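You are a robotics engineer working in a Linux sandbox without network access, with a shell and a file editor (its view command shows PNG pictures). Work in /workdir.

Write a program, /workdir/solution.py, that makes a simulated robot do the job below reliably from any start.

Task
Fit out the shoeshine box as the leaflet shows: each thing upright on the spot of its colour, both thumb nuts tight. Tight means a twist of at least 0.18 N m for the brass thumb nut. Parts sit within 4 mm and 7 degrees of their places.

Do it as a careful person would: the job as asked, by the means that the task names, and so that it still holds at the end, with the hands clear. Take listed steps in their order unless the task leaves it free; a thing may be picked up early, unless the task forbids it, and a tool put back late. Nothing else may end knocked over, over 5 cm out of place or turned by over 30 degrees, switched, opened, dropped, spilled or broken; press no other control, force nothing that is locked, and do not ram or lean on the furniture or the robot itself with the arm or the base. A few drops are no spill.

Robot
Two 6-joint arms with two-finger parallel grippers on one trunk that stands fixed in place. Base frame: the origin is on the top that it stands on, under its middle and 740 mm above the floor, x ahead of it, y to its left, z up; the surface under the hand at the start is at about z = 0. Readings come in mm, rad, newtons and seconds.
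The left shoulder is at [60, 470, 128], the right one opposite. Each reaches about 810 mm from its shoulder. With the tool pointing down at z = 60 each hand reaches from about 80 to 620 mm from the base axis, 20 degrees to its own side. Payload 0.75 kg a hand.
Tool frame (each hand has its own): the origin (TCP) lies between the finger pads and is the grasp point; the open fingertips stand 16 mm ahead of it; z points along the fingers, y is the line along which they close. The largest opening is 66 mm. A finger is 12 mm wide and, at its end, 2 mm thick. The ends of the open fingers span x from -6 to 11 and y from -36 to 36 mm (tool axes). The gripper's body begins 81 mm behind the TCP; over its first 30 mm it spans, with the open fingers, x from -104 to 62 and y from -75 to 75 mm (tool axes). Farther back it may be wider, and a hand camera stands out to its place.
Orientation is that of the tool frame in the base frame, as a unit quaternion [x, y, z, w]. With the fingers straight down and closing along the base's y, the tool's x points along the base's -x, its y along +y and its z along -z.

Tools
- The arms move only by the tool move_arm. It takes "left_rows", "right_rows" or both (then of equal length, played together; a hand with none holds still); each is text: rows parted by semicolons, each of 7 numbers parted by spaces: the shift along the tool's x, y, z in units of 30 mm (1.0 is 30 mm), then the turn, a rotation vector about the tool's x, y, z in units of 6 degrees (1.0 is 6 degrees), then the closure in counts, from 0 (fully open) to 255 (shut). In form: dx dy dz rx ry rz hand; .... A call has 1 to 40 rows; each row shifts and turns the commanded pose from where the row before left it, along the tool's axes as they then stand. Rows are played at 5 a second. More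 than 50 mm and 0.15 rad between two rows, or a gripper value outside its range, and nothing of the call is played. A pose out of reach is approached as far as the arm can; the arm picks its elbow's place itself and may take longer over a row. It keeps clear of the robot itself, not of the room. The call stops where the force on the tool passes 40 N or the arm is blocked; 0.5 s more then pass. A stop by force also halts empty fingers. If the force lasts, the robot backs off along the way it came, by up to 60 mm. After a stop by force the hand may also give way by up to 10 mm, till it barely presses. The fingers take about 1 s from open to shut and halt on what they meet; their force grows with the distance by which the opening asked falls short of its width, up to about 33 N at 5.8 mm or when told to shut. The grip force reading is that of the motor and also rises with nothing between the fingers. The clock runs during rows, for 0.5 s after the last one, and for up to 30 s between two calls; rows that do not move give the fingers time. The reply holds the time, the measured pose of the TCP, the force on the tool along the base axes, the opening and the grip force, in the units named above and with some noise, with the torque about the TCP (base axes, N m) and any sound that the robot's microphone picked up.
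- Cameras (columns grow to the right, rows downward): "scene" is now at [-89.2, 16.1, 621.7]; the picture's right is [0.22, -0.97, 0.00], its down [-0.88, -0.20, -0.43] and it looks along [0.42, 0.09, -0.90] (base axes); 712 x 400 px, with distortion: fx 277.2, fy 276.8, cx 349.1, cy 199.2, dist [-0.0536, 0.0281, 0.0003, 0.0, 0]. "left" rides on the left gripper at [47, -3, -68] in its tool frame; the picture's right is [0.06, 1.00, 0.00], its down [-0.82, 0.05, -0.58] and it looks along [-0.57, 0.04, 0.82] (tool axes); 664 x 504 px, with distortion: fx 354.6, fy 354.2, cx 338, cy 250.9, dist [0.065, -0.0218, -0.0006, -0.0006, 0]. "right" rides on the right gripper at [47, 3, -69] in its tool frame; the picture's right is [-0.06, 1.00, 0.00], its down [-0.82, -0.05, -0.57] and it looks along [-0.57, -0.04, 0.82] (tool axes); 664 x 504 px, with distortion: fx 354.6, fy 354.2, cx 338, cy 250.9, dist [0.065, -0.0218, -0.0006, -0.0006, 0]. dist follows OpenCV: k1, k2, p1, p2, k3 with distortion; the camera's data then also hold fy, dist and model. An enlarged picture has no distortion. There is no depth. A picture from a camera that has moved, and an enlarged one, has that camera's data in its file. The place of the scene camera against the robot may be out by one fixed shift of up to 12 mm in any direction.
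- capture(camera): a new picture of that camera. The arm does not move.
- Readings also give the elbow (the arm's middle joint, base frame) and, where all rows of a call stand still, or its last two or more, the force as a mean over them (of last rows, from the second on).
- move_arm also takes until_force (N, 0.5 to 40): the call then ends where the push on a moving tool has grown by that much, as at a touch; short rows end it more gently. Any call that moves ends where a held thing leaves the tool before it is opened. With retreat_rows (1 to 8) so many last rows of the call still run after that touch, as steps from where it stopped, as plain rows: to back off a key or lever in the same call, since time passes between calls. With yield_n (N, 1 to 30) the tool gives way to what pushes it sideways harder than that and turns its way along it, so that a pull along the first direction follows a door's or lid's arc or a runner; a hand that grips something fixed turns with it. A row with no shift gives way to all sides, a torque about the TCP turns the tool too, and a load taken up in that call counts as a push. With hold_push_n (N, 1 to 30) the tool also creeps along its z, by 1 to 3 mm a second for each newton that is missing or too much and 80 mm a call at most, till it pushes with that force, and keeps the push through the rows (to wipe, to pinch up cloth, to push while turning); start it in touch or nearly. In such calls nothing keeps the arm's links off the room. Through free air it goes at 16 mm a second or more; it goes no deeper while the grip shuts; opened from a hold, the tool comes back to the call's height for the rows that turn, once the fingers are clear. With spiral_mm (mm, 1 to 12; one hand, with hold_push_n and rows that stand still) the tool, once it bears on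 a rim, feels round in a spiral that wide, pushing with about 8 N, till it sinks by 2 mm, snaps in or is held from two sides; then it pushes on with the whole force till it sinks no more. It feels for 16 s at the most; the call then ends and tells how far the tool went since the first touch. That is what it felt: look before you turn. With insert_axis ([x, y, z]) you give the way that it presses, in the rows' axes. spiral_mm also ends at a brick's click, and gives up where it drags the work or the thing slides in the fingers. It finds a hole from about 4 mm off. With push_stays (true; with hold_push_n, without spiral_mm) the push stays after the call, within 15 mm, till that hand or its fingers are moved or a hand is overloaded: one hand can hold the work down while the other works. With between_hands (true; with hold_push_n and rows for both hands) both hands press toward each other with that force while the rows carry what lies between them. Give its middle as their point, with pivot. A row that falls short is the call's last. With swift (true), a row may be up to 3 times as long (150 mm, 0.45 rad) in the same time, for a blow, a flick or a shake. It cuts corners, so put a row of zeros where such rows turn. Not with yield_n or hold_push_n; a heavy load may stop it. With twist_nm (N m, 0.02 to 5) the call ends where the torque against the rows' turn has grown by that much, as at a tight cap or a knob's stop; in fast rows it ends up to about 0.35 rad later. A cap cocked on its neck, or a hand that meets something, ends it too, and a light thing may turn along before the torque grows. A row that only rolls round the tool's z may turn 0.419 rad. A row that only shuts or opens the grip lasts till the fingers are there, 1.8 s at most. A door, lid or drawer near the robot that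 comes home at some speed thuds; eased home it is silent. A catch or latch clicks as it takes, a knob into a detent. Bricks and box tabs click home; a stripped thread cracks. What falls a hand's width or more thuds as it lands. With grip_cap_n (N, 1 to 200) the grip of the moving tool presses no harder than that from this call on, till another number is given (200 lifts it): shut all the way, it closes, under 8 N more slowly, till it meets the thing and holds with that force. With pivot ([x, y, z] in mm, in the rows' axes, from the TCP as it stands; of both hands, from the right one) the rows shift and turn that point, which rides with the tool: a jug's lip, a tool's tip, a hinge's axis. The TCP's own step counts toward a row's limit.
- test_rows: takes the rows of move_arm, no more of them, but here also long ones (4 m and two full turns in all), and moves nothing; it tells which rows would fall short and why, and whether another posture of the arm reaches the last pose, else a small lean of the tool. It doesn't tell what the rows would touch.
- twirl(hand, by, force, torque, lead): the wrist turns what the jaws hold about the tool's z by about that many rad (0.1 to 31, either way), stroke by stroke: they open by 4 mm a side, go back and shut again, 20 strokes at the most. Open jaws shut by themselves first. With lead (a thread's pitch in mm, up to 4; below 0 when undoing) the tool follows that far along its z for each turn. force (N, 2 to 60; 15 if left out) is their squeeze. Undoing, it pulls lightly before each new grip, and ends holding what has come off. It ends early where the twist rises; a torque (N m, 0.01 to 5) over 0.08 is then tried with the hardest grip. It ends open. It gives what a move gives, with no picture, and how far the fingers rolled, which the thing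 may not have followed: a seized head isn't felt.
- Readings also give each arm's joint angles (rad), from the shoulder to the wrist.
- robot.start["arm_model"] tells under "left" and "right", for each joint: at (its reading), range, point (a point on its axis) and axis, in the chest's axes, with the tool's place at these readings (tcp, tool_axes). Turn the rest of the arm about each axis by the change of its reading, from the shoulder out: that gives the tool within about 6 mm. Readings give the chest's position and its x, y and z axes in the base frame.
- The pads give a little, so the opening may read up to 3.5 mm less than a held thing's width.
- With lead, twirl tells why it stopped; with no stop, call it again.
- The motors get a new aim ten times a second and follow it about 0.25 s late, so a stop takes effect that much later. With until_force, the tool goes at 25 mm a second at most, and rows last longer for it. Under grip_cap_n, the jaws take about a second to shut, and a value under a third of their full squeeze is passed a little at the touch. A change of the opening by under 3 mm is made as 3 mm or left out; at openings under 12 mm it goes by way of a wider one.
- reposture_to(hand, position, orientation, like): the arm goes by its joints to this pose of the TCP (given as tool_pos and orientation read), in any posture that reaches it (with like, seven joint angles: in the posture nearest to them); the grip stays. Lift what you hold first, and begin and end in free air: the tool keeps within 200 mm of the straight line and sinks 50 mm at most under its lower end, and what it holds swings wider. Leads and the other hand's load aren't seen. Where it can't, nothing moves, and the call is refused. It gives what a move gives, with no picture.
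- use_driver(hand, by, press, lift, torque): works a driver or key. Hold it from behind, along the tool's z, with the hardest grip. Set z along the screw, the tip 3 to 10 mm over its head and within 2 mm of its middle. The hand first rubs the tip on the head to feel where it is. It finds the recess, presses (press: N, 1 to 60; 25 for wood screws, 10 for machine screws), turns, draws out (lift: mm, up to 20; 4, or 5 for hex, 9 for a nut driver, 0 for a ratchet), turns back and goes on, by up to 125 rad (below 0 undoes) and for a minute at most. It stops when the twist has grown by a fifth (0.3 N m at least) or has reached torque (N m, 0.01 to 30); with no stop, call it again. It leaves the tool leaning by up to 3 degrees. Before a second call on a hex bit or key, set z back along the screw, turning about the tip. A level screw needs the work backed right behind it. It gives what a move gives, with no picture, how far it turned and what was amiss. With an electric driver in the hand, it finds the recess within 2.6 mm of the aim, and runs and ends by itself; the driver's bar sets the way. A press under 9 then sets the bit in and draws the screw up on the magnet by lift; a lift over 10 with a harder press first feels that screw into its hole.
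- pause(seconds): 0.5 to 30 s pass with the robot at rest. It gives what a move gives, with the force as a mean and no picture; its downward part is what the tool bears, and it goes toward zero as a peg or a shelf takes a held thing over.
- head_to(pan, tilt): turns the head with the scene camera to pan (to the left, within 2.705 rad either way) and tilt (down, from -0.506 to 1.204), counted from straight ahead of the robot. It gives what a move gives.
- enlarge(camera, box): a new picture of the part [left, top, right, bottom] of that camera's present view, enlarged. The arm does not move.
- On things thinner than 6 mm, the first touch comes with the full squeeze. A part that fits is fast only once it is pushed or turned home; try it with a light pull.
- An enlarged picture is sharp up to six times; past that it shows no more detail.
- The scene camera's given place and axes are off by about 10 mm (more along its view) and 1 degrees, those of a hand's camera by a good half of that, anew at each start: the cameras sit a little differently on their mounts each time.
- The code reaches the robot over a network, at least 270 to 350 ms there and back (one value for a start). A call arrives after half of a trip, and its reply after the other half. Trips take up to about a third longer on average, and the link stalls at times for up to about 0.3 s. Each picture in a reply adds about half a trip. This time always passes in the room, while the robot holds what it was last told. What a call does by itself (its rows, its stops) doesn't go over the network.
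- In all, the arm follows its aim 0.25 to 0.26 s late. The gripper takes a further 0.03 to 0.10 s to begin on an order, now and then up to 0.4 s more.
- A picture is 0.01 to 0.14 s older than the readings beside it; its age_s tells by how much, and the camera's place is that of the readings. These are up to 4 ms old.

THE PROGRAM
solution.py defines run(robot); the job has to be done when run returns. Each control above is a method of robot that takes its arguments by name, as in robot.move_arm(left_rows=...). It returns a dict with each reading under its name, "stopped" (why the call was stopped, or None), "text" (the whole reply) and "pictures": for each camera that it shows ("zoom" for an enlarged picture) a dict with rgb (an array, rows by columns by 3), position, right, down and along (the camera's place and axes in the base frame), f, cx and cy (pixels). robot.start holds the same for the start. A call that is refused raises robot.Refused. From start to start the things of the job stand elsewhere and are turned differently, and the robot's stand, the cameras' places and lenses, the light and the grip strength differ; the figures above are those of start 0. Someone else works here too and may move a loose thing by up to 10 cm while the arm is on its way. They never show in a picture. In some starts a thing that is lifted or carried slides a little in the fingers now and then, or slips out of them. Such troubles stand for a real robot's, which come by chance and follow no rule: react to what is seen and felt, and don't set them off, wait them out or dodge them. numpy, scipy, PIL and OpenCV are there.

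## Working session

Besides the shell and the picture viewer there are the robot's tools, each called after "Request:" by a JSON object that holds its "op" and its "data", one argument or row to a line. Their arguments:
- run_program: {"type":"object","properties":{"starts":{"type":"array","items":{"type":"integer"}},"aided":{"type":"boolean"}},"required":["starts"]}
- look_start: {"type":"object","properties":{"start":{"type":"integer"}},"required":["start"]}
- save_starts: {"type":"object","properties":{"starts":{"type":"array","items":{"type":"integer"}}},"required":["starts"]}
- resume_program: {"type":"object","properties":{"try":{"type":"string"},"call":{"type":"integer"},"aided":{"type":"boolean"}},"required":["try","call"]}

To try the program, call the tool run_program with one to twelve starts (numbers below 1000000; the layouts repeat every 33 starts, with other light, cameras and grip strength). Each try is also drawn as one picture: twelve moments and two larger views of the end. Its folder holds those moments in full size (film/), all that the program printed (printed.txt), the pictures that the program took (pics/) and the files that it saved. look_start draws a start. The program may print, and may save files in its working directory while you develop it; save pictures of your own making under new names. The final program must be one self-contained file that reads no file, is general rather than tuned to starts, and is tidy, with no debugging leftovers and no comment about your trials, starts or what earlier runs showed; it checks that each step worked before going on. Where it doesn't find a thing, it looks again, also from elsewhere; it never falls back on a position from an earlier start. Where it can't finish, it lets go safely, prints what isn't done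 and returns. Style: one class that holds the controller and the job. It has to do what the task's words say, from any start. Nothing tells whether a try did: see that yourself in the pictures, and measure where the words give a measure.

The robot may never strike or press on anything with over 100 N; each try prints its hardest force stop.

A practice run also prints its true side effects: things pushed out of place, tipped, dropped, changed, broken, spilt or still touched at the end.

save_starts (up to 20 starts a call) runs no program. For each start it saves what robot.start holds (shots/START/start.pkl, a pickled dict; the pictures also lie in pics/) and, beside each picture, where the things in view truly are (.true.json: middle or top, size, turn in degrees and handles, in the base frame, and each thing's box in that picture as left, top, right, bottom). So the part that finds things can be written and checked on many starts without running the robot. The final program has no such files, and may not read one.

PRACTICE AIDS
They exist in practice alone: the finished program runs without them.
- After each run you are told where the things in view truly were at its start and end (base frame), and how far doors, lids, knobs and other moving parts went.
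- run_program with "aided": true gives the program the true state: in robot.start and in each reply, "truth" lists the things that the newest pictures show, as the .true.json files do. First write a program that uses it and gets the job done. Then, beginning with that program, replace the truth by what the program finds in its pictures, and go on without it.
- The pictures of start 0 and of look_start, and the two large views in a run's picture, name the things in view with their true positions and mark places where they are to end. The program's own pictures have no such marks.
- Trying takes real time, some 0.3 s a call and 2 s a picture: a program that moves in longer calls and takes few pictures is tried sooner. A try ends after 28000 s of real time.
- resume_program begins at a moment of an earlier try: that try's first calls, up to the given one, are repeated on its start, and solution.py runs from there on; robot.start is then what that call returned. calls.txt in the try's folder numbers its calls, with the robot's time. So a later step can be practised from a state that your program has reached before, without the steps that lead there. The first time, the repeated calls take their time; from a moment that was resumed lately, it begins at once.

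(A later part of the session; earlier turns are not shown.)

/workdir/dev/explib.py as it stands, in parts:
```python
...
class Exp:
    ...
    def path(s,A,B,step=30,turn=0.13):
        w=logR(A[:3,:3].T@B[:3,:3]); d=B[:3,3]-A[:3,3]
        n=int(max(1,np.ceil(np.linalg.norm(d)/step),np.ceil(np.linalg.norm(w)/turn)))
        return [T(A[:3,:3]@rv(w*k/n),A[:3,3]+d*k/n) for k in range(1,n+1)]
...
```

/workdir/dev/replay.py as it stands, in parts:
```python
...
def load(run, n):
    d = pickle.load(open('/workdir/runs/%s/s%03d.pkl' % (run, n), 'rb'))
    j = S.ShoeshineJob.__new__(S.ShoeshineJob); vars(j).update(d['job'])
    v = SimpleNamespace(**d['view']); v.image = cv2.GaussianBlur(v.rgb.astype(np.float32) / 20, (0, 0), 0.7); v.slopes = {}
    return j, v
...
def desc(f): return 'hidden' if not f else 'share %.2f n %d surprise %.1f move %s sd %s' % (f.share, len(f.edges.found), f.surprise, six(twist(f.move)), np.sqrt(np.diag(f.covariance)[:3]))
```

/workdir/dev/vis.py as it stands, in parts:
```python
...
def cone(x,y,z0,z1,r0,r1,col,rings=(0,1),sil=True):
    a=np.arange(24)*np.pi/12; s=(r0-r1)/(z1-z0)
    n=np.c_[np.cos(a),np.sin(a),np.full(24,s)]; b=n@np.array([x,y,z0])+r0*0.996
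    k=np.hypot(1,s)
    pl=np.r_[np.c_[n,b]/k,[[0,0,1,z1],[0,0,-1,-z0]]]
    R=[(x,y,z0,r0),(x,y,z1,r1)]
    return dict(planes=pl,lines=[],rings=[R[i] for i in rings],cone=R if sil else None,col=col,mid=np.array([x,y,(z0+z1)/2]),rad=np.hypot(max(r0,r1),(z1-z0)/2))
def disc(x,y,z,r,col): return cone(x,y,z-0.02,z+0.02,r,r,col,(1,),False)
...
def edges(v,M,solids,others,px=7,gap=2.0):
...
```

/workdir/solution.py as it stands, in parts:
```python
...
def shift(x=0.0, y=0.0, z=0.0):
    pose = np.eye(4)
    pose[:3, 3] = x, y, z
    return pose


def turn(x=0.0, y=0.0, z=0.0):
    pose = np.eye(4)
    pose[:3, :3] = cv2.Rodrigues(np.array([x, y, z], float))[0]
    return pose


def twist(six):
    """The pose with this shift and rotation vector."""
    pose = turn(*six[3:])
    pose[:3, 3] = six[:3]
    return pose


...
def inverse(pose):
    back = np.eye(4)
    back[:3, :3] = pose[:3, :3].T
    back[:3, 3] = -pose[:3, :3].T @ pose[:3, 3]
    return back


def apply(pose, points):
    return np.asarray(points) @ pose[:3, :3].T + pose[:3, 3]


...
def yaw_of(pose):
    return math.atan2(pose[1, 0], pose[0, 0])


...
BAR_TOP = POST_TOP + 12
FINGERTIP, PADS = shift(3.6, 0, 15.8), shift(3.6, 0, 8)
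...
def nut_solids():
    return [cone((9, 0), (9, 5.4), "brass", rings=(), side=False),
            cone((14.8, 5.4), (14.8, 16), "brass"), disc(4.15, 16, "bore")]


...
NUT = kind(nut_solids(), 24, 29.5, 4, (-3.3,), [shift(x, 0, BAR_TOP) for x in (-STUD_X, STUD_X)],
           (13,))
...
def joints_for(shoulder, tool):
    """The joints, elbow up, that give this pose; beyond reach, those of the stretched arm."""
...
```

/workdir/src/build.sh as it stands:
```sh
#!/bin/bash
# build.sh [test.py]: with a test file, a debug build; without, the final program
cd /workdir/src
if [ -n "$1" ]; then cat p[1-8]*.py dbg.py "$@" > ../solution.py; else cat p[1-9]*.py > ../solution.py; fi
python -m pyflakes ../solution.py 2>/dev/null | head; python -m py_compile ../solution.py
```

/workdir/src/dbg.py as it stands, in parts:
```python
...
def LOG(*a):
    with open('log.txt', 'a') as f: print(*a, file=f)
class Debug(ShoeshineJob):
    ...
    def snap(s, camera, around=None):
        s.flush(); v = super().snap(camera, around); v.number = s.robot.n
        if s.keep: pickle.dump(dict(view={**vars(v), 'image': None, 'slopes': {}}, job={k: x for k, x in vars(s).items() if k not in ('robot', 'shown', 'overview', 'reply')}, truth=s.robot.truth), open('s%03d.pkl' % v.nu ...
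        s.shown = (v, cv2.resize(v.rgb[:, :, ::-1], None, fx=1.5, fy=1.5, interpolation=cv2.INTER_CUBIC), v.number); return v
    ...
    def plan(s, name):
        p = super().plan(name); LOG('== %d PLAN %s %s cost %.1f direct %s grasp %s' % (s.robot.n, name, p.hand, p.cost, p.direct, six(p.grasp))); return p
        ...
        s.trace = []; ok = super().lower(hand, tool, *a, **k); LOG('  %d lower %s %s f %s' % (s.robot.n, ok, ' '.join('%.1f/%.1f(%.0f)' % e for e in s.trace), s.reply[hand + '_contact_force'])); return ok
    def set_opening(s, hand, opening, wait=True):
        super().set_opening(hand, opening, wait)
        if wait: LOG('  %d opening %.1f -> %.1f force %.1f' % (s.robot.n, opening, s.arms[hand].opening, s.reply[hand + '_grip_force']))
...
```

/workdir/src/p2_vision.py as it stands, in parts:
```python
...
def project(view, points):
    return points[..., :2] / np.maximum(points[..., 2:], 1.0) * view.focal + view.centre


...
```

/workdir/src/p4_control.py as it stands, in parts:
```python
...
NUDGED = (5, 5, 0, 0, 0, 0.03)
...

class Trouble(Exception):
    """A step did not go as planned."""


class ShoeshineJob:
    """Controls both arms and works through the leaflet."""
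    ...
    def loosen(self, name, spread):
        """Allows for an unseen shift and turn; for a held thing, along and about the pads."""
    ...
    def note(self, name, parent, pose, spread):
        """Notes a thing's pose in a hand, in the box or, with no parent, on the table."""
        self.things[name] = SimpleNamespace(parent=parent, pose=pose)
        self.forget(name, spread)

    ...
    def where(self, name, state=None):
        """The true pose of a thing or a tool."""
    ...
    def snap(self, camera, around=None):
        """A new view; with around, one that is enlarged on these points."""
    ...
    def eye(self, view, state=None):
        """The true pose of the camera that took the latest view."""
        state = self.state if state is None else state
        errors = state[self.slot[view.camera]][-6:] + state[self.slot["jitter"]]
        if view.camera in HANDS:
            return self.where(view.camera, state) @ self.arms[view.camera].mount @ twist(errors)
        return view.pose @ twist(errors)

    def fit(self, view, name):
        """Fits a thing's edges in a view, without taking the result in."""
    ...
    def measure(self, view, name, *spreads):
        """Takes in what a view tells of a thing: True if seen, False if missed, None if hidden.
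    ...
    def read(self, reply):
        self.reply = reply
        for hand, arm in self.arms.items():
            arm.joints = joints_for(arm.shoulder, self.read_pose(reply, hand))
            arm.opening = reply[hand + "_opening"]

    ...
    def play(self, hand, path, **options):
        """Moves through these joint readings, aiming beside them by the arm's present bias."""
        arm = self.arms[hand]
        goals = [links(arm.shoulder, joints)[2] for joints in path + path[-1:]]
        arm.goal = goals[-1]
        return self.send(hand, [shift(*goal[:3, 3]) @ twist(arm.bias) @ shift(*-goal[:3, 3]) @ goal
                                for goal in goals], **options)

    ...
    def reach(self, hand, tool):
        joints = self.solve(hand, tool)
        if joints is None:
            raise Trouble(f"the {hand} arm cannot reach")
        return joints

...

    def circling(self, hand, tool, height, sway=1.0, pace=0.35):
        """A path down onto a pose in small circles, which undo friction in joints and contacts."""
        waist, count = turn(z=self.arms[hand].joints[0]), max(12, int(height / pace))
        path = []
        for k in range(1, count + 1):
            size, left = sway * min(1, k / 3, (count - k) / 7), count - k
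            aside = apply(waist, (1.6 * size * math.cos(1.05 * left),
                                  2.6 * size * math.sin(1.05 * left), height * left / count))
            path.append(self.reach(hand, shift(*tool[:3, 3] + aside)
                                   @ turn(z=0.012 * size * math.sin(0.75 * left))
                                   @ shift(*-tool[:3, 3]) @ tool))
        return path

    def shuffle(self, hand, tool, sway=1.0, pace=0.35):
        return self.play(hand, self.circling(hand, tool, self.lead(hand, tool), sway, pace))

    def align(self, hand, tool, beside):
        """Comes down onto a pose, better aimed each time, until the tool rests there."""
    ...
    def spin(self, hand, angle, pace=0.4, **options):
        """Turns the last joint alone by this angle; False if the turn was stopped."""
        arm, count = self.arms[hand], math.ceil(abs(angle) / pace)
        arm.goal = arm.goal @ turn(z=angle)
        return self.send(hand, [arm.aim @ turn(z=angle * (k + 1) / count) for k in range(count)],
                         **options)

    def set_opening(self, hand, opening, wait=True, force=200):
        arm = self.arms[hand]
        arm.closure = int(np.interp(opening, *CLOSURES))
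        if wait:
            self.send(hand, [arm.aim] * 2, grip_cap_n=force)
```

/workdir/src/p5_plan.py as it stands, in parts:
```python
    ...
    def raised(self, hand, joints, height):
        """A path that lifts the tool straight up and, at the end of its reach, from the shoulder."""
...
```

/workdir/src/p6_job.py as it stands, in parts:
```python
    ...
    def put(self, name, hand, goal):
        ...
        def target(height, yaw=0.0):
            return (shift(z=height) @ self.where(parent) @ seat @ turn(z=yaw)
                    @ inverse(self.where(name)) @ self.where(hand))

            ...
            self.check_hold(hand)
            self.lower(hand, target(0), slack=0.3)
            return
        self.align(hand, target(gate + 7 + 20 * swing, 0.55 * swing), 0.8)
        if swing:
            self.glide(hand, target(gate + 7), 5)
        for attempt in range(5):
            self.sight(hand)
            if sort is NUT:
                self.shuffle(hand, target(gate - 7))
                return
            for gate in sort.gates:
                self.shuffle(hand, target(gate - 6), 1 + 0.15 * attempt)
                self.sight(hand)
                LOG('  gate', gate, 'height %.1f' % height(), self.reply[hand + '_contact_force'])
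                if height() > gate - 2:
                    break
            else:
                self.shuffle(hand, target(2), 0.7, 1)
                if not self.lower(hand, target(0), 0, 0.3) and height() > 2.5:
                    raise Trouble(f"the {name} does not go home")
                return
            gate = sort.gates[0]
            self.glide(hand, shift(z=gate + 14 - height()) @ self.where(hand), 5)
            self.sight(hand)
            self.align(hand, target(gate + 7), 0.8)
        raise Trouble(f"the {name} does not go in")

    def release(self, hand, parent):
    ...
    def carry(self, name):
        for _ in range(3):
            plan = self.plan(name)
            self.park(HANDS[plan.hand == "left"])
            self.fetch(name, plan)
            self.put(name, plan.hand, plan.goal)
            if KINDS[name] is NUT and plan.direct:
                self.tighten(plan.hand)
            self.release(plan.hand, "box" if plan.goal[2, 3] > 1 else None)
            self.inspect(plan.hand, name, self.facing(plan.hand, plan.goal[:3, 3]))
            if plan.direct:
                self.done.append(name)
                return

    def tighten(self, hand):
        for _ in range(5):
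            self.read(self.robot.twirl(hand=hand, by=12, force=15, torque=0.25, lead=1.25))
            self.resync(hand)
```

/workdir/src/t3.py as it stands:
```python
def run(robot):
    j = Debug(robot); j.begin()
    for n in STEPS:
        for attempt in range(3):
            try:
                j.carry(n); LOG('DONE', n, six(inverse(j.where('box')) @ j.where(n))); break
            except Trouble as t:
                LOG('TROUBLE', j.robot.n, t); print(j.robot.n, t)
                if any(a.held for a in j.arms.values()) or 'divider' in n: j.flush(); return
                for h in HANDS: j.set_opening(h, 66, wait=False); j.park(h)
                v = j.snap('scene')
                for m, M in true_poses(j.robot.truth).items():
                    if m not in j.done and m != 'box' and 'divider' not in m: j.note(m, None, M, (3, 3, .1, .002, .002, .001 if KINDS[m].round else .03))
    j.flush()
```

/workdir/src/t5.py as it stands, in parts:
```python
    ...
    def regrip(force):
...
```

```bash
cd /workdir; python - <<'E'
import json
t=json.load(open('shots/2/pics/000_scene.true.json'))
t=t if isinstance(t,list) else t.get('things',t)
print([x for x in t if 'nut' in x['name']][0])
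E
cat > tmp/r1.py <<'E'
import sys; sys.path.insert(0,'/workdir/dev')
from replay import *
ims=[]
for run,n,name in (('025_start2',400,'nut 1'),('025_start2',410,'nut 1'),('020_start2',434,'nut 2'),('020_start2',445,'nut 2')):
    j,v=load(run,n); j.loosen(name,(1,1,0.01,0,0,0)); f=j.fit(v,name); print(desc(f))
    M=inverse(j.eye(v))@j.where(name)@twist(f.move); c=project(v,apply(M,(0,0,10))); h=int(24/M[2,3]*354); s=440/(2*h)
    A=np.array([[s,0,220-s*c[0]],[0,s,220-s*c[1]]]); im=cv2.warpAffine(v.rgb[:,:,::-1],A,(440,440),flags=cv2.INTER_CUBIC)
    for p,ok in zip(project(v,apply(M,f.edges.points)),f.edges.found): cv2.circle(im,tuple(np.round((A@np.r_[p,1])*16).astype(int).tolist()),20,(0,255,0) if ok else (0,0,255),-1,cv2.LINE_AA,4)
    ims.append(im)
cv2.imwrite('tmp/a.png',np.hstack(ims))
E
python tmp/r1.py
```

```text
{'name': 'brass thumb nut', 'centre': [112.0, -77.0, 8.0], 'size': [30.0, 30.0, 16.0], 'yaw': -154.0, 'tilt': 0, 'foot_top_z': [0.0, 16.0], 'box': [389, 260, 401, 273]}
share 0.89 n 76 surprise 1.9 move [-0.1 -0.2 0.8 | 0.0 -0.0 -0.0] sd [0.05 0.1  0.2 ]Traceback (most recent call last):
  File "/workdir/tmp/r1.py", line 5, in <module>
    j,v=load(run,n); j.loosen(name,(1,1,0.01,0,0,0)); f=j.fit(v,name); print(desc(f))
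        ~~~~^^^^^^^
  File "/workdir/dev/replay.py", line 5, in load
    d = pickle.load(open('/workdir/runs/%s/s%03d.pkl' % (run, n), 'rb'))
                    ~~~~^^^^^^^^^^^^^^^^^^^^^^^^^^^^^^^^^^^^^^^^^^^^^^^
FileNotFoundError: [Errno 2] No such file or directory: '/workdir/runs/025_start2/s410.pkl'
```

View /workdir/tmp/a.png

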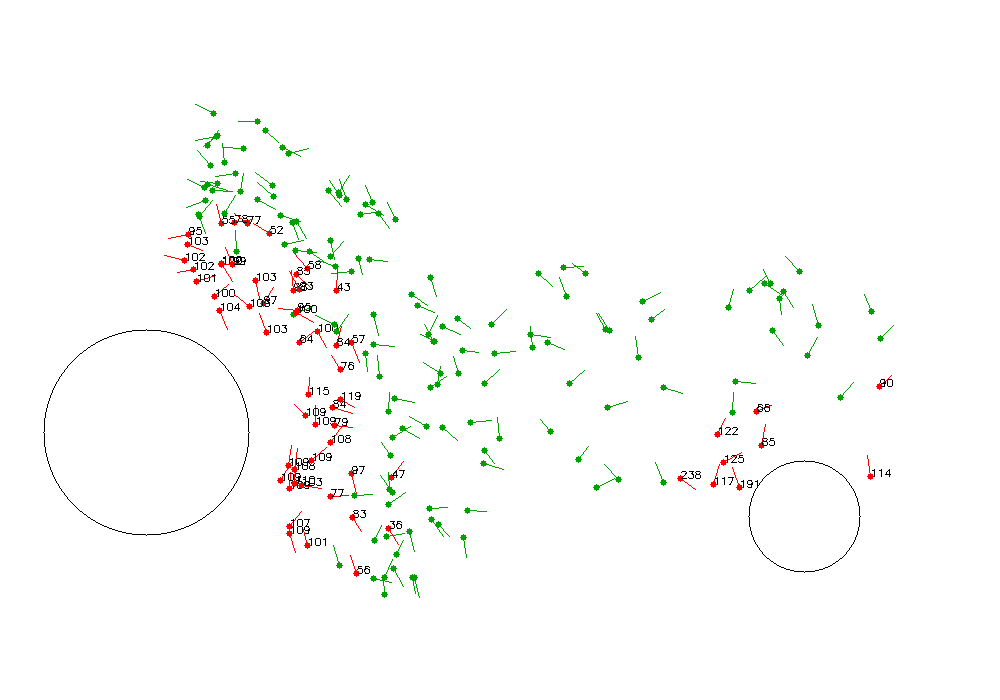

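```bash
cd /workdir; ls runs/025_start2/*.pkl | tr '\n' ' '; n=$(ls runs/025_start2/s4*.pkl | sed -n 3p | grep -o 's[0-9]*.pkl' | tr -dc 0-9); sed -i "s/('025_start2',410,/('025_start2',$n,/" tmp/r1.py; python tmp/r1.py
```

```text
runs/025_start2/s398.pkl runs/025_start2/s400.pkl runs/025_start2/s409.pkl runs/025_start2/s411.pkl runs/025_start2/s412.pkl runs/025_start2/s415.pkl runs/025_start2/s416.pkl runs/025_start2/s421.pkl runs/025_start2/s422.pkl share 0.89 n 76 surprise 1.9 move [-0.1 -0.2 0.8 | 0.0 -0.0 -0.0] sd [0.05 0.1  0.2 ]
share 0.88 n 91 surprise 0.4 move [0.0 -0.0 0.0 | -0.2 -0.1 -0.0] sd [0.08 0.12 0.13]
share 0.91 n 76 surprise 1.2 move [-0.0 -0.1 0.4 | -0.0 0.0 0.0] sd [0.08 0.05 0.18]
share 0.87 n 88 surprise 2.2 move [-0.3 -0.0 -0.4 | -0.2 -0.0 -0.2] sd [0.11 0.09 0.12]
```

View /workdir/tmp/a.png

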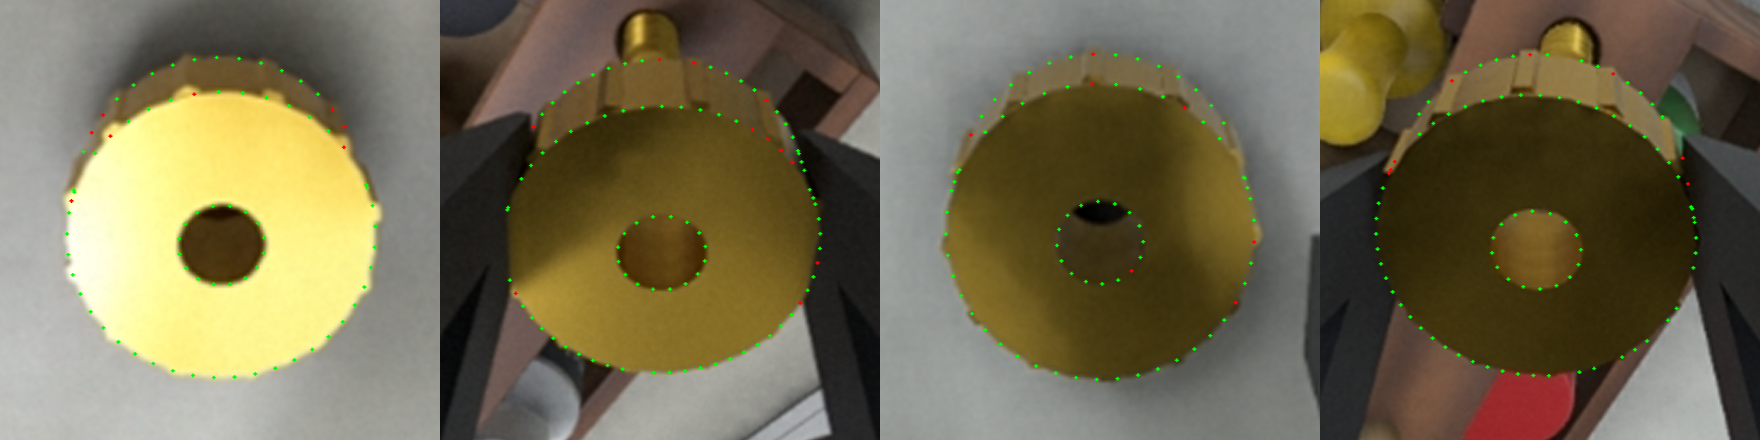

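```bash
cd /workdir/src; python - <<'E'
def sub(f,a,b,c=1):
    s=open(f).read(); assert a in s,(f,a); open(f,'w').write(s.replace(a,b,c))
sub('p1_geometry.py','cone((14.8, 5.4), (14.8, 16), "brass"), disc(4.15, 16, "bore")','cone((15.15, 5.4), (15, 16), "brass"), disc(4.2, 16, "bore")')
sub('p4_control.py','''(1.6 * size * math.cos(1.05 * left),
                                  2.6 * size * math.sin(1.05 * left), height''','''(1.6 * size * math.sin(1.3 * left),
                                  2.6 * size * math.sin(0.95 * left), height''')
sub('p4_control.py','math.sin(0.75 * left))','math.sin(0.7 * left))')
sub('p4_control.py','pace=0.35):\n        """A path','pace=0.3):\n        """A path')
sub('p4_control.py','sway=1.0, pace=0.35):\n        return','sway=1.0, pace=0.3):\n        return')
sub('p6_job.py','''            if sort is NUT:
                self.shuffle(hand, target(gate - 7))
                return
''','')
sub('p6_job.py','''                self.shuffle(hand, target(2), 0.7, 1)
''','''                if sort is NUT:
                    return
                self.shuffle(hand, target(2), 0.7, 1)
''')
sub('dbg.py','''def set_opening(s, hand, opening, wait=True):
        super().set_opening(hand, opening, wait)''','''def set_opening(s, hand, opening, wait=True, **k):
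        super().set_opening(hand, opening, wait, **k)''')
E
./build.sh t5.py
```

```text
(no output)
```

Request:
{"op": "resume_program", "data": {
  "try": "020_start2",
  "call": 395,
  "aided": true
}}

```text
start 2: the program ran to its end; ended at 1101 s after 133 calls; force stops 0; side effects: none; picture: runs/026_start2/film.png
truly, at the start (base frame, mm): shoeshine box middle [385.0, 55.0, 74.0], turned -80.0 degrees; long divider middle [314.0, 349.0, 34.0], turned -74.0 degrees; short divider middle [247.0, 330.0, 34.0], turned -74.0 degrees; short divider middle [281.0, 339.0, 34.0], turned -74.0 degrees; blue cleaner bottle middle [122.0, -158.0, 48.0], turned -90.0 degrees; white whitener bottle middle [356.0, -337.0, 48.0], turned 99.0 degrees; yellow dauber brush middle [461.0, -219.0, 39.0], turned 177.0 degrees; black cream jar middle [234.0, -260.0, 28.0], turned -53.0 degrees; red cream jar middle [431.0, -359.0, 28.0], turned 109.0 degrees; green cream jar middle [184.0, -385.0, 28.0], turned -28.0 degrees; bridge bar middle [207.0, 52.0, 12.0], turned -77.0 degrees; green footrest middle [439.0, 355.0, 11.0], turned -118.0 degrees; brass thumb nut middle [112.0, -77.0, 8.0], turned -154.0 degrees; brass thumb nut middle [251.0, -153.0, 8.0], turned -119.0 degrees; leaflet middle [636.0, -8.0, 133.0], turned -90.0 degrees; wooden divider holder middle [281.0, 339.0, 13.0], turned -74.0 degrees
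truly, at the end (base frame, mm): shoeshine box middle [384.0, 59.0, 74.0], turned -79.0 degrees; long divider middle [384.0, 58.0, 33.0], turned -79.0 degrees; short divider middle [392.0, 21.0, 33.0], turned 11.0 degrees; short divider middle [377.0, 97.0, 33.0], turned 11.0 degrees; blue cleaner bottle middle [402.0, 143.0, 59.0], turned 71.0 degrees; white whitener bottle middle [419.0, 65.0, 59.0], turned 131.0 degrees; yellow dauber brush middle [434.0, -11.0, 50.0], turned -7.0 degrees; black cream jar middle [234.0, -260.0, 28.0], turned -53.0 degrees; red cream jar middle [350.0, 51.0, 39.0], turned 151.0 degrees; green cream jar middle [364.0, -26.0, 39.0], turned -80.0 degrees; bridge bar middle [384.0, 58.0, 134.0], turned -79.0 degrees; green footrest middle [439.0, 355.0, 11.0], turned -118.0 degrees; brass thumb nut middle [359.0, 183.0, 142.0], turned -136.0 degrees; brass thumb nut middle [251.0, -153.0, 8.0], turned -119.0 degrees; wooden divider holder middle [270.0, 339.0, 13.0], turned -74.0 degrees; leaflet middle [636.0, -8.0, 133.0], turned -90.0 degrees
```

```bash
cd /workdir; ls runs | tail -1; grep -E "gate" runs/026*/log.txt; cat runs/026*/log.txt | grep -v "sees box: True" | sed -n '/SAY placed/,$p' | grep -vE "SAY aligned|SAY shut|opening|sees nut 1: True| align " | sed 's/  */ /g' | cut -c1-170
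```

```text
026_start2
  gate 13 height 8.0 [-0.3, 0.2, 5.5]
SAY placed t 894 hand [-2.05 -0.42 25.42] f [-0.3, 0.2, 5.5] m [0.26, 0.12, -0.05] q6 0.041 aim 0.037 open 26.9 28.9
 424 scene sees nut 1: None OFF -1.4 0.5 0.8
TRUE look [([362.0, 179.0, 149.0], -119.0)] box [385.0, 55.0, 74.0] -80.0 est [0.07 0.06 7.96]
SAY stroke 0 True t 916 hand [-0.33 0.99 26.63] f [1.9, -1.2, 1.2] m [0.06, 0.07, 0.04] q6 2.697 aim 2.707 open 29.6 8.0
 433 scene sees nut 1: None OFF -1.5 0.5 0.7
TRUE look [([362.0, 179.0, 148.0], -66.0)] box [385.0, 55.0, 74.0] -80.0 est [0.07 0.06 6.9 ]
SAY stroke 1 True t 934 hand [-0.65 0.64 26.16] f [1.9, -2.8, -0.6] m [0.14, -0.01, 0.02] q6 2.690 aim 2.702 open 27.3 8.7
 441 scene sees nut 1: None OFF -1.3 0.1 0.6
TRUE look [([361.0, 180.0, 147.0], 1.0)] box [384.0, 56.0, 74.0] -79.0 est [0.07 0.05 5.87]
SAY stroke 2 True t 955 hand [-0.75 0.68 24.31] f [1.8, -2.7, -1.0] m [0.11, 0.06, 0.02] q6 2.707 aim 2.712 open 27.7 9.1
 450 scene sees nut 1: None OFF -1.6 0.2 0.6
TRUE look [([361.0, 180.0, 146.0], 49.0)] box [384.0, 56.0, 74.0] -79.0 est [0.07 0.05 4.71]
SAY stroke 3 True t 976 hand [-0.66 -0.06 24.05] f [2.3, -2.1, -0.1] m [0.17, 0.01, 0.02] q6 2.694 aim 2.704 open 27.9 7.8
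 459 scene sees nut 1: None OFF -1.8 0.5 0.4
TRUE look [([360.0, 180.0, 145.0], 97.0)] box [384.0, 57.0, 74.0] -79.0 est [0.08 0.05 3.65]
SAY stroke 4 True t 997 hand [-0.52 0.41 22.16] f [1.2, -1.9, -0.7] m [0.12, 0.09, 0.02] q6 2.696 aim 2.705 open 28.8 8.0
 468 scene sees nut 1: None OFF -1.7 0.7 0.4
TRUE look [([359.0, 180.0, 144.0], 146.0)] box [383.0, 57.0, 74.0] -79.0 est [0.1 0.04 2.65]
SAY stroke 5 True t 1015 hand [ 0.09 2.65 23.88] f [4.0, -3.0, -0.3] m [0.04, -0.02, 0.05] q6 2.698 aim 2.701 open 28.8 8.7
 476 scene sees nut 1: None OFF -2.1 -0.1 0.4
TRUE look [([360.0, 181.0, 143.0], -166.0)] box [384.0, 57.0, 74.0] -79.0 est [0.11 0.04 1.61]
SAY stroke 6 True t 1033 hand [-0.32 0.41 22. ] f [3.0, -4.3, 2.3] m [0.2, 0.07, 0.02] q6 2.687 aim 2.700 open 29.6 8.7
 484 scene sees nut 1: None OFF -2.0 0.4 0.3
TRUE look [([359.0, 181.0, 142.0], -113.0)] box [383.0, 58.0, 74.0] -79.0 est [0.1 0.04 0.43]
491 move_arm STOP stopped in row 4 (left hand): the torque grew by the amount asked; the commanded pose is now the measured one stopped in row 4 (left hand): the torque g
SAY stroke 7 False t 1056 hand [ 5.47 -4.63 20.33] f [2.2, -5.5, -1.2] m [0.11, 0.09, -0.11] q6 -1.903 aim -1.903 open 26.5 4.1
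SAY after t 1057 hand [ 5.54 -4.72 20.34] f [0.5, -2.4, -1.8] m [0.0, 0.01, -0.09] q6 -1.903 aim -1.903 open 25.8 8.1
 495 scene sees nut 1: None OFF -1.7 0.4 0.1
TRUE look [([359.0, 182.0, 142.0], -130.0)] box [384.0, 59.0, 74.0] -79.0 est [0.11 0.03 0.51]
SAY step t 1068 hand [ 0.77 1.06 23.27] f [4.3, -4.7, 6.5] m [0.05, 0.34, 0.11] q6 -2.704 aim -2.679 open 27.9 28.8
SAY step t 1069 hand [ 0.77 1.06 23.27] f [3.6, -3.5, 5.9] m [0.15, 0.27, 0.26] q6 -2.701 aim -2.664 open 27.9 28.1
SAY step t 1070 hand [ 0.77 1.06 23.27] f [2.1, -3.0, 4.2] m [0.11, 0.25, 0.32] q6 -2.691 aim -2.649 open 27.9 28.9
SAY step t 1071 hand [ 0.77 1.06 23.26] f [2.5, -3.8, 4.0] m [0.13, 0.15, 0.36] q6 -2.673 aim -2.634 open 27.9 28.8
SAY step t 1072 hand [ 0.77 1.06 23.26] f [1.0, -1.7, 2.8] m [0.13, 0.22, 0.36] q6 -2.661 aim -2.619 open 27.9 29.1
SAY step t 1073 hand [ 0.77 1.05 23.27] f [1.1, -3.0, 4.2] m [0.17, 0.24, 0.31] q6 -2.649 aim -2.604 open 27.9 29.3
SAY step t 1074 hand [ 0.96 1.02 23.27] f [2.9, -3.1, 2.8] m [0.13, 0.16, 0.35] q6 -2.620 aim -2.574 open 28.1 29.2
SAY step t 1075 hand [ 1.26 0.96 23.36] f [1.7, -3.5, 3.0] m [0.16, 0.15, 0.36] q6 -2.590 aim -2.544 open 28.1 29.2
SAY step t 1076 hand [ 1.36 0.93 23.34] f [0.1, -1.1, 0.8] m [0.11, -0.06, 0.39] q6 -2.561 aim -2.514 open 28.1 28.5
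SAY step t 1077 hand [ 1.75 0.85 23.24] f [1.2, -3.1, 3.4] m [0.17, 0.12, 0.35] q6 -2.528 aim -2.484 open 28.3 28.7
SAY step t 1078 hand [ 2.12 0.69 23.23] f [-0.4, -2.3, 0.0] m [-0.06, 0.06, 0.35] q6 -2.500 aim -2.454 open 28.3 28.9
SAY step t 1079 hand [ 2.4 0.52 23.33] f [-0.1, -2.4, 0.5] m [-0.08, -0.19, 0.38] q6 -2.468 aim -2.424 open 28.6 29.1
SAY step t 1080 hand [ 2.74 0.26 23.33] f [2.0, -3.0, 0.9] m [0.01, 0.11, 0.31] q6 -2.431 aim -2.394 open 28.3 28.8
SAY step t 1081 hand [ 2.94 0.22 23.43] f [0.9, -2.1, -0.5] m [-0.16, -0.27, 0.31] q6 -2.406 aim -2.364 open 28.1 29.1
 515 scene sees nut 1: None OFF -1.5 -0.3 0.3
TRUE look [([359.0, 183.0, 142.0], -137.0)] box [384.0, 59.0, 74.0] -79.0 est [0.1 0.03 0.31]
SAY undo t 1091 hand [-0.62 0.76 22.97] f [-2.1, 1.7, 1.5] m [-0.05, -0.12, 0.0] q6 -2.704 aim -2.711 open 27.1 29.2
SAY undo t 1092 hand [-0.5 0.84 22.97] f [0.9, -1.1, 3.0] m [0.14, 0.0, -0.09] q6 -2.711 aim -2.726 open 27.1 28.2
SAY undo t 1093 hand [-0.52 0.73 22.97] f [-1.7, 1.6, 1.8] m [-0.11, -0.06, -0.09] q6 -2.721 aim -2.741 open 27.1 29.1
SAY undo t 1094 hand [-0.52 0.73 22.97] f [0.2, 0.0, 1.2] m [-0.18, -0.09, -0.09] q6 -2.734 aim -2.756 open 27.1 29.0
SAY undo t 1095 hand [-0.54 0.64 22.97] f [1.0, 0.6, 0.5] m [-0.14, -0.08, -0.19] q6 -2.747 aim -2.771 open 26.9 28.7
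SAY undo t 1096 hand [-0.43 0.72 22.97] f [1.6, -1.0, 5.2] m [0.18, 0.09, -0.2] q6 -2.756 aim -2.786 open 26.9 29.4
SAY undo t 1097 hand [-0.33 0.7 22.96] f [2.7, -2.4, 4.7] m [0.18, 0.06, -0.29] q6 -2.771 aim -2.801 open 26.9 28.6
SAY undo t 1098 hand [-0.35 0.6 22.96] f [-1.5, 0.2, 0.8] m [-0.15, -0.08, -0.3] q6 -2.783 aim -2.816 open 26.9 29.0
TRUE end [([359.0, 183.0, 142.0], -136.0)] box [384.0, 59.0, 74.0] -79.0 est [0.1 0.03 0.31]
```

```bash
cd /workdir/src; python - <<'E'
def sub(f,a,b,c=1):
    s=open(f).read(); assert a in s,(f,a); open(f,'w').write(s.replace(a,b,c))
def between(f,a,b,new):
    s=open(f).read(); i=s.index(a); k=s.index(b,i) if b else len(s); open(f,'w').write(s[:i]+new+s[k:])
sub('p4_control.py','wait=True, force=200):','wait=True):')
sub('p4_control.py',', grip_cap_n=force)',')')
sub('p6_job.py','''                self.tighten(plan.hand)
            self.release(plan.hand, "box" if plan.goal[2, 3] > 1 else None)
''','''                self.tighten(plan.hand, plan.goal)
            else:
                self.release(plan.hand, "box" if plan.goal[2, 3] > 1 else None)
''')
between('p6_job.py','    def tighten(',None,'''    def regrip(self, hand, name):
        """Opens, turns the wrist far back and takes a nut on its stud afresh."""
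        self.set_opening(hand, 44)
        self.spin(hand, -STROKE / 2 - self.arms[hand].joints[5])
        self.loosen("box", (1, 1, 0, 0, 0, 0.005))
        self.loosen(name, (0, 0, 1, 0, 0, 0))
        view = self.snap(hand)
        self.measure(view, "box", NUDGED)
        if not self.measure(view, name, (0, 0, 4, 0, 0, 0)):
            raise Trouble(f"the {name} is not on its stud")
        tool = (shift(*apply(self.where(name), (0, 0, 6 + FINGERTIP[2, 3])))
                @ turn(z=yaw_of(self.where(hand) @ turn(y=np.pi))) @ turn(y=np.pi))
        self.align(hand, tool, 1.5)
        self.set_opening(hand, 0)
        if abs(self.arms[hand].opening - NUT.width + 1) > 5:
            raise Trouble(f"the fingers missed the {name}")
        self.play(hand, [self.reach(hand, shift(z=-1.5) @ tool)])

    def tighten(self, hand, goal):
        """Runs the held nut down its stud stroke by stroke, until it bears the twist asked for."""
        arm = self.arms[hand]
        name, arm.held = arm.held, None
        seat = min(NUT.seats, key=lambda seat: np.linalg.norm(self.where("box") @ seat - goal))
        height = (inverse(self.where("box") @ seat) @ self.where(name))[2, 3]
        self.note(name, "box", shift(z=height) @ seat, (0.3, 0.3, 1.5, 0.005, 0.005, 0.001))
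        seated = tight = False
        for _ in range(14):
            self.regrip(hand, name)
            if seated:
                self.spin(hand, 0.35, 0.025)
                self.read(self.robot.pause(seconds=0.6))
                LOG('  twist', self.reply[hand + "_moment"], 'height', self.in_box(name)[2, 3] - BAR_TOP, arm.joints[5] - joints_for(arm.shoulder, arm.aim)[5])
                tight = self.reply[hand + "_moment"][2] > TIGHT + WRIST_FRICTION
                if tight:
                    break
            start = arm.joints[5]
            stopped = not self.spin(hand, STROKE / 2 - start, twist_nm=0.15)
            self.things[name].pose[2, 3] -= PITCH * (arm.joints[5] - start) / (2 * np.pi)
            seated = stopped or self.in_box(name)[2, 3] < BAR_TOP - 0.5
        self.set_opening(hand, 44)
        self.play(hand, self.raised(hand, arm.joints, 35)[1:])
        if not tight or self.in_box(name)[2, 3] > BAR_TOP + 2.5:
            raise Trouble(f"the {name} does not get tight")

    def in_box(self, name):
        return inverse(self.where("box")) @ self.where(name)
''')
sub('p4_control.py','\n\nclass Trouble','''PITCH, STROKE, TIGHT, WRIST_FRICTION = 1.25, 5.4, 0.18, 0.08


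class Trouble''')
s=open('p4_control.py').read().replace('\n\n\n\nclass Trouble','\n\n\nclass Trouble'); open('p4_control.py','w').write(s)
sub('dbg.py',"if s.keep: pickle.dump","if s.keep and not os.path.exists('/workdir/tmp/nokeep'): pickle.dump")
E
sed -n 1,14p p4_control.py; ./build.sh t3.py; df -h /workdir | tail -1; du -sh ../runs/020_start2
```

```text
# ---------------------------------------------------------------------------- the job

ROW_UNITS = np.array([30, 30, 30] + [math.radians(6)] * 3)
ARM_DOUBT = np.array([0.03] * 6 + [0.008] * 4 + [3] * 3 + [0.01] * 3 + [5] * 3 + [0.012] * 3)
FIRM = (0.1, 0.1, 0.1, 0.001, 0.001, 0.001)
NUDGED = (5, 5, 0, 0, 0, 0.03)
CREEP = (0.3, 0.2, 0.3, 0.003, 0.02, 0.003)
SLID = ((2.5, 0.5, 2.5, 0.01, 0.08, 0.01), (7, 1, 7, 0.03, 0.2, 0.03))
PITCH, STROKE, TIGHT, WRIST_FRICTION = 1.25, 5.4, 0.18, 0.08


class Trouble(Exception):
    """A step did not go as planned."""

/dev/vda        252G  3.2G   78G   4% /
268M	../runs/020_start2
```

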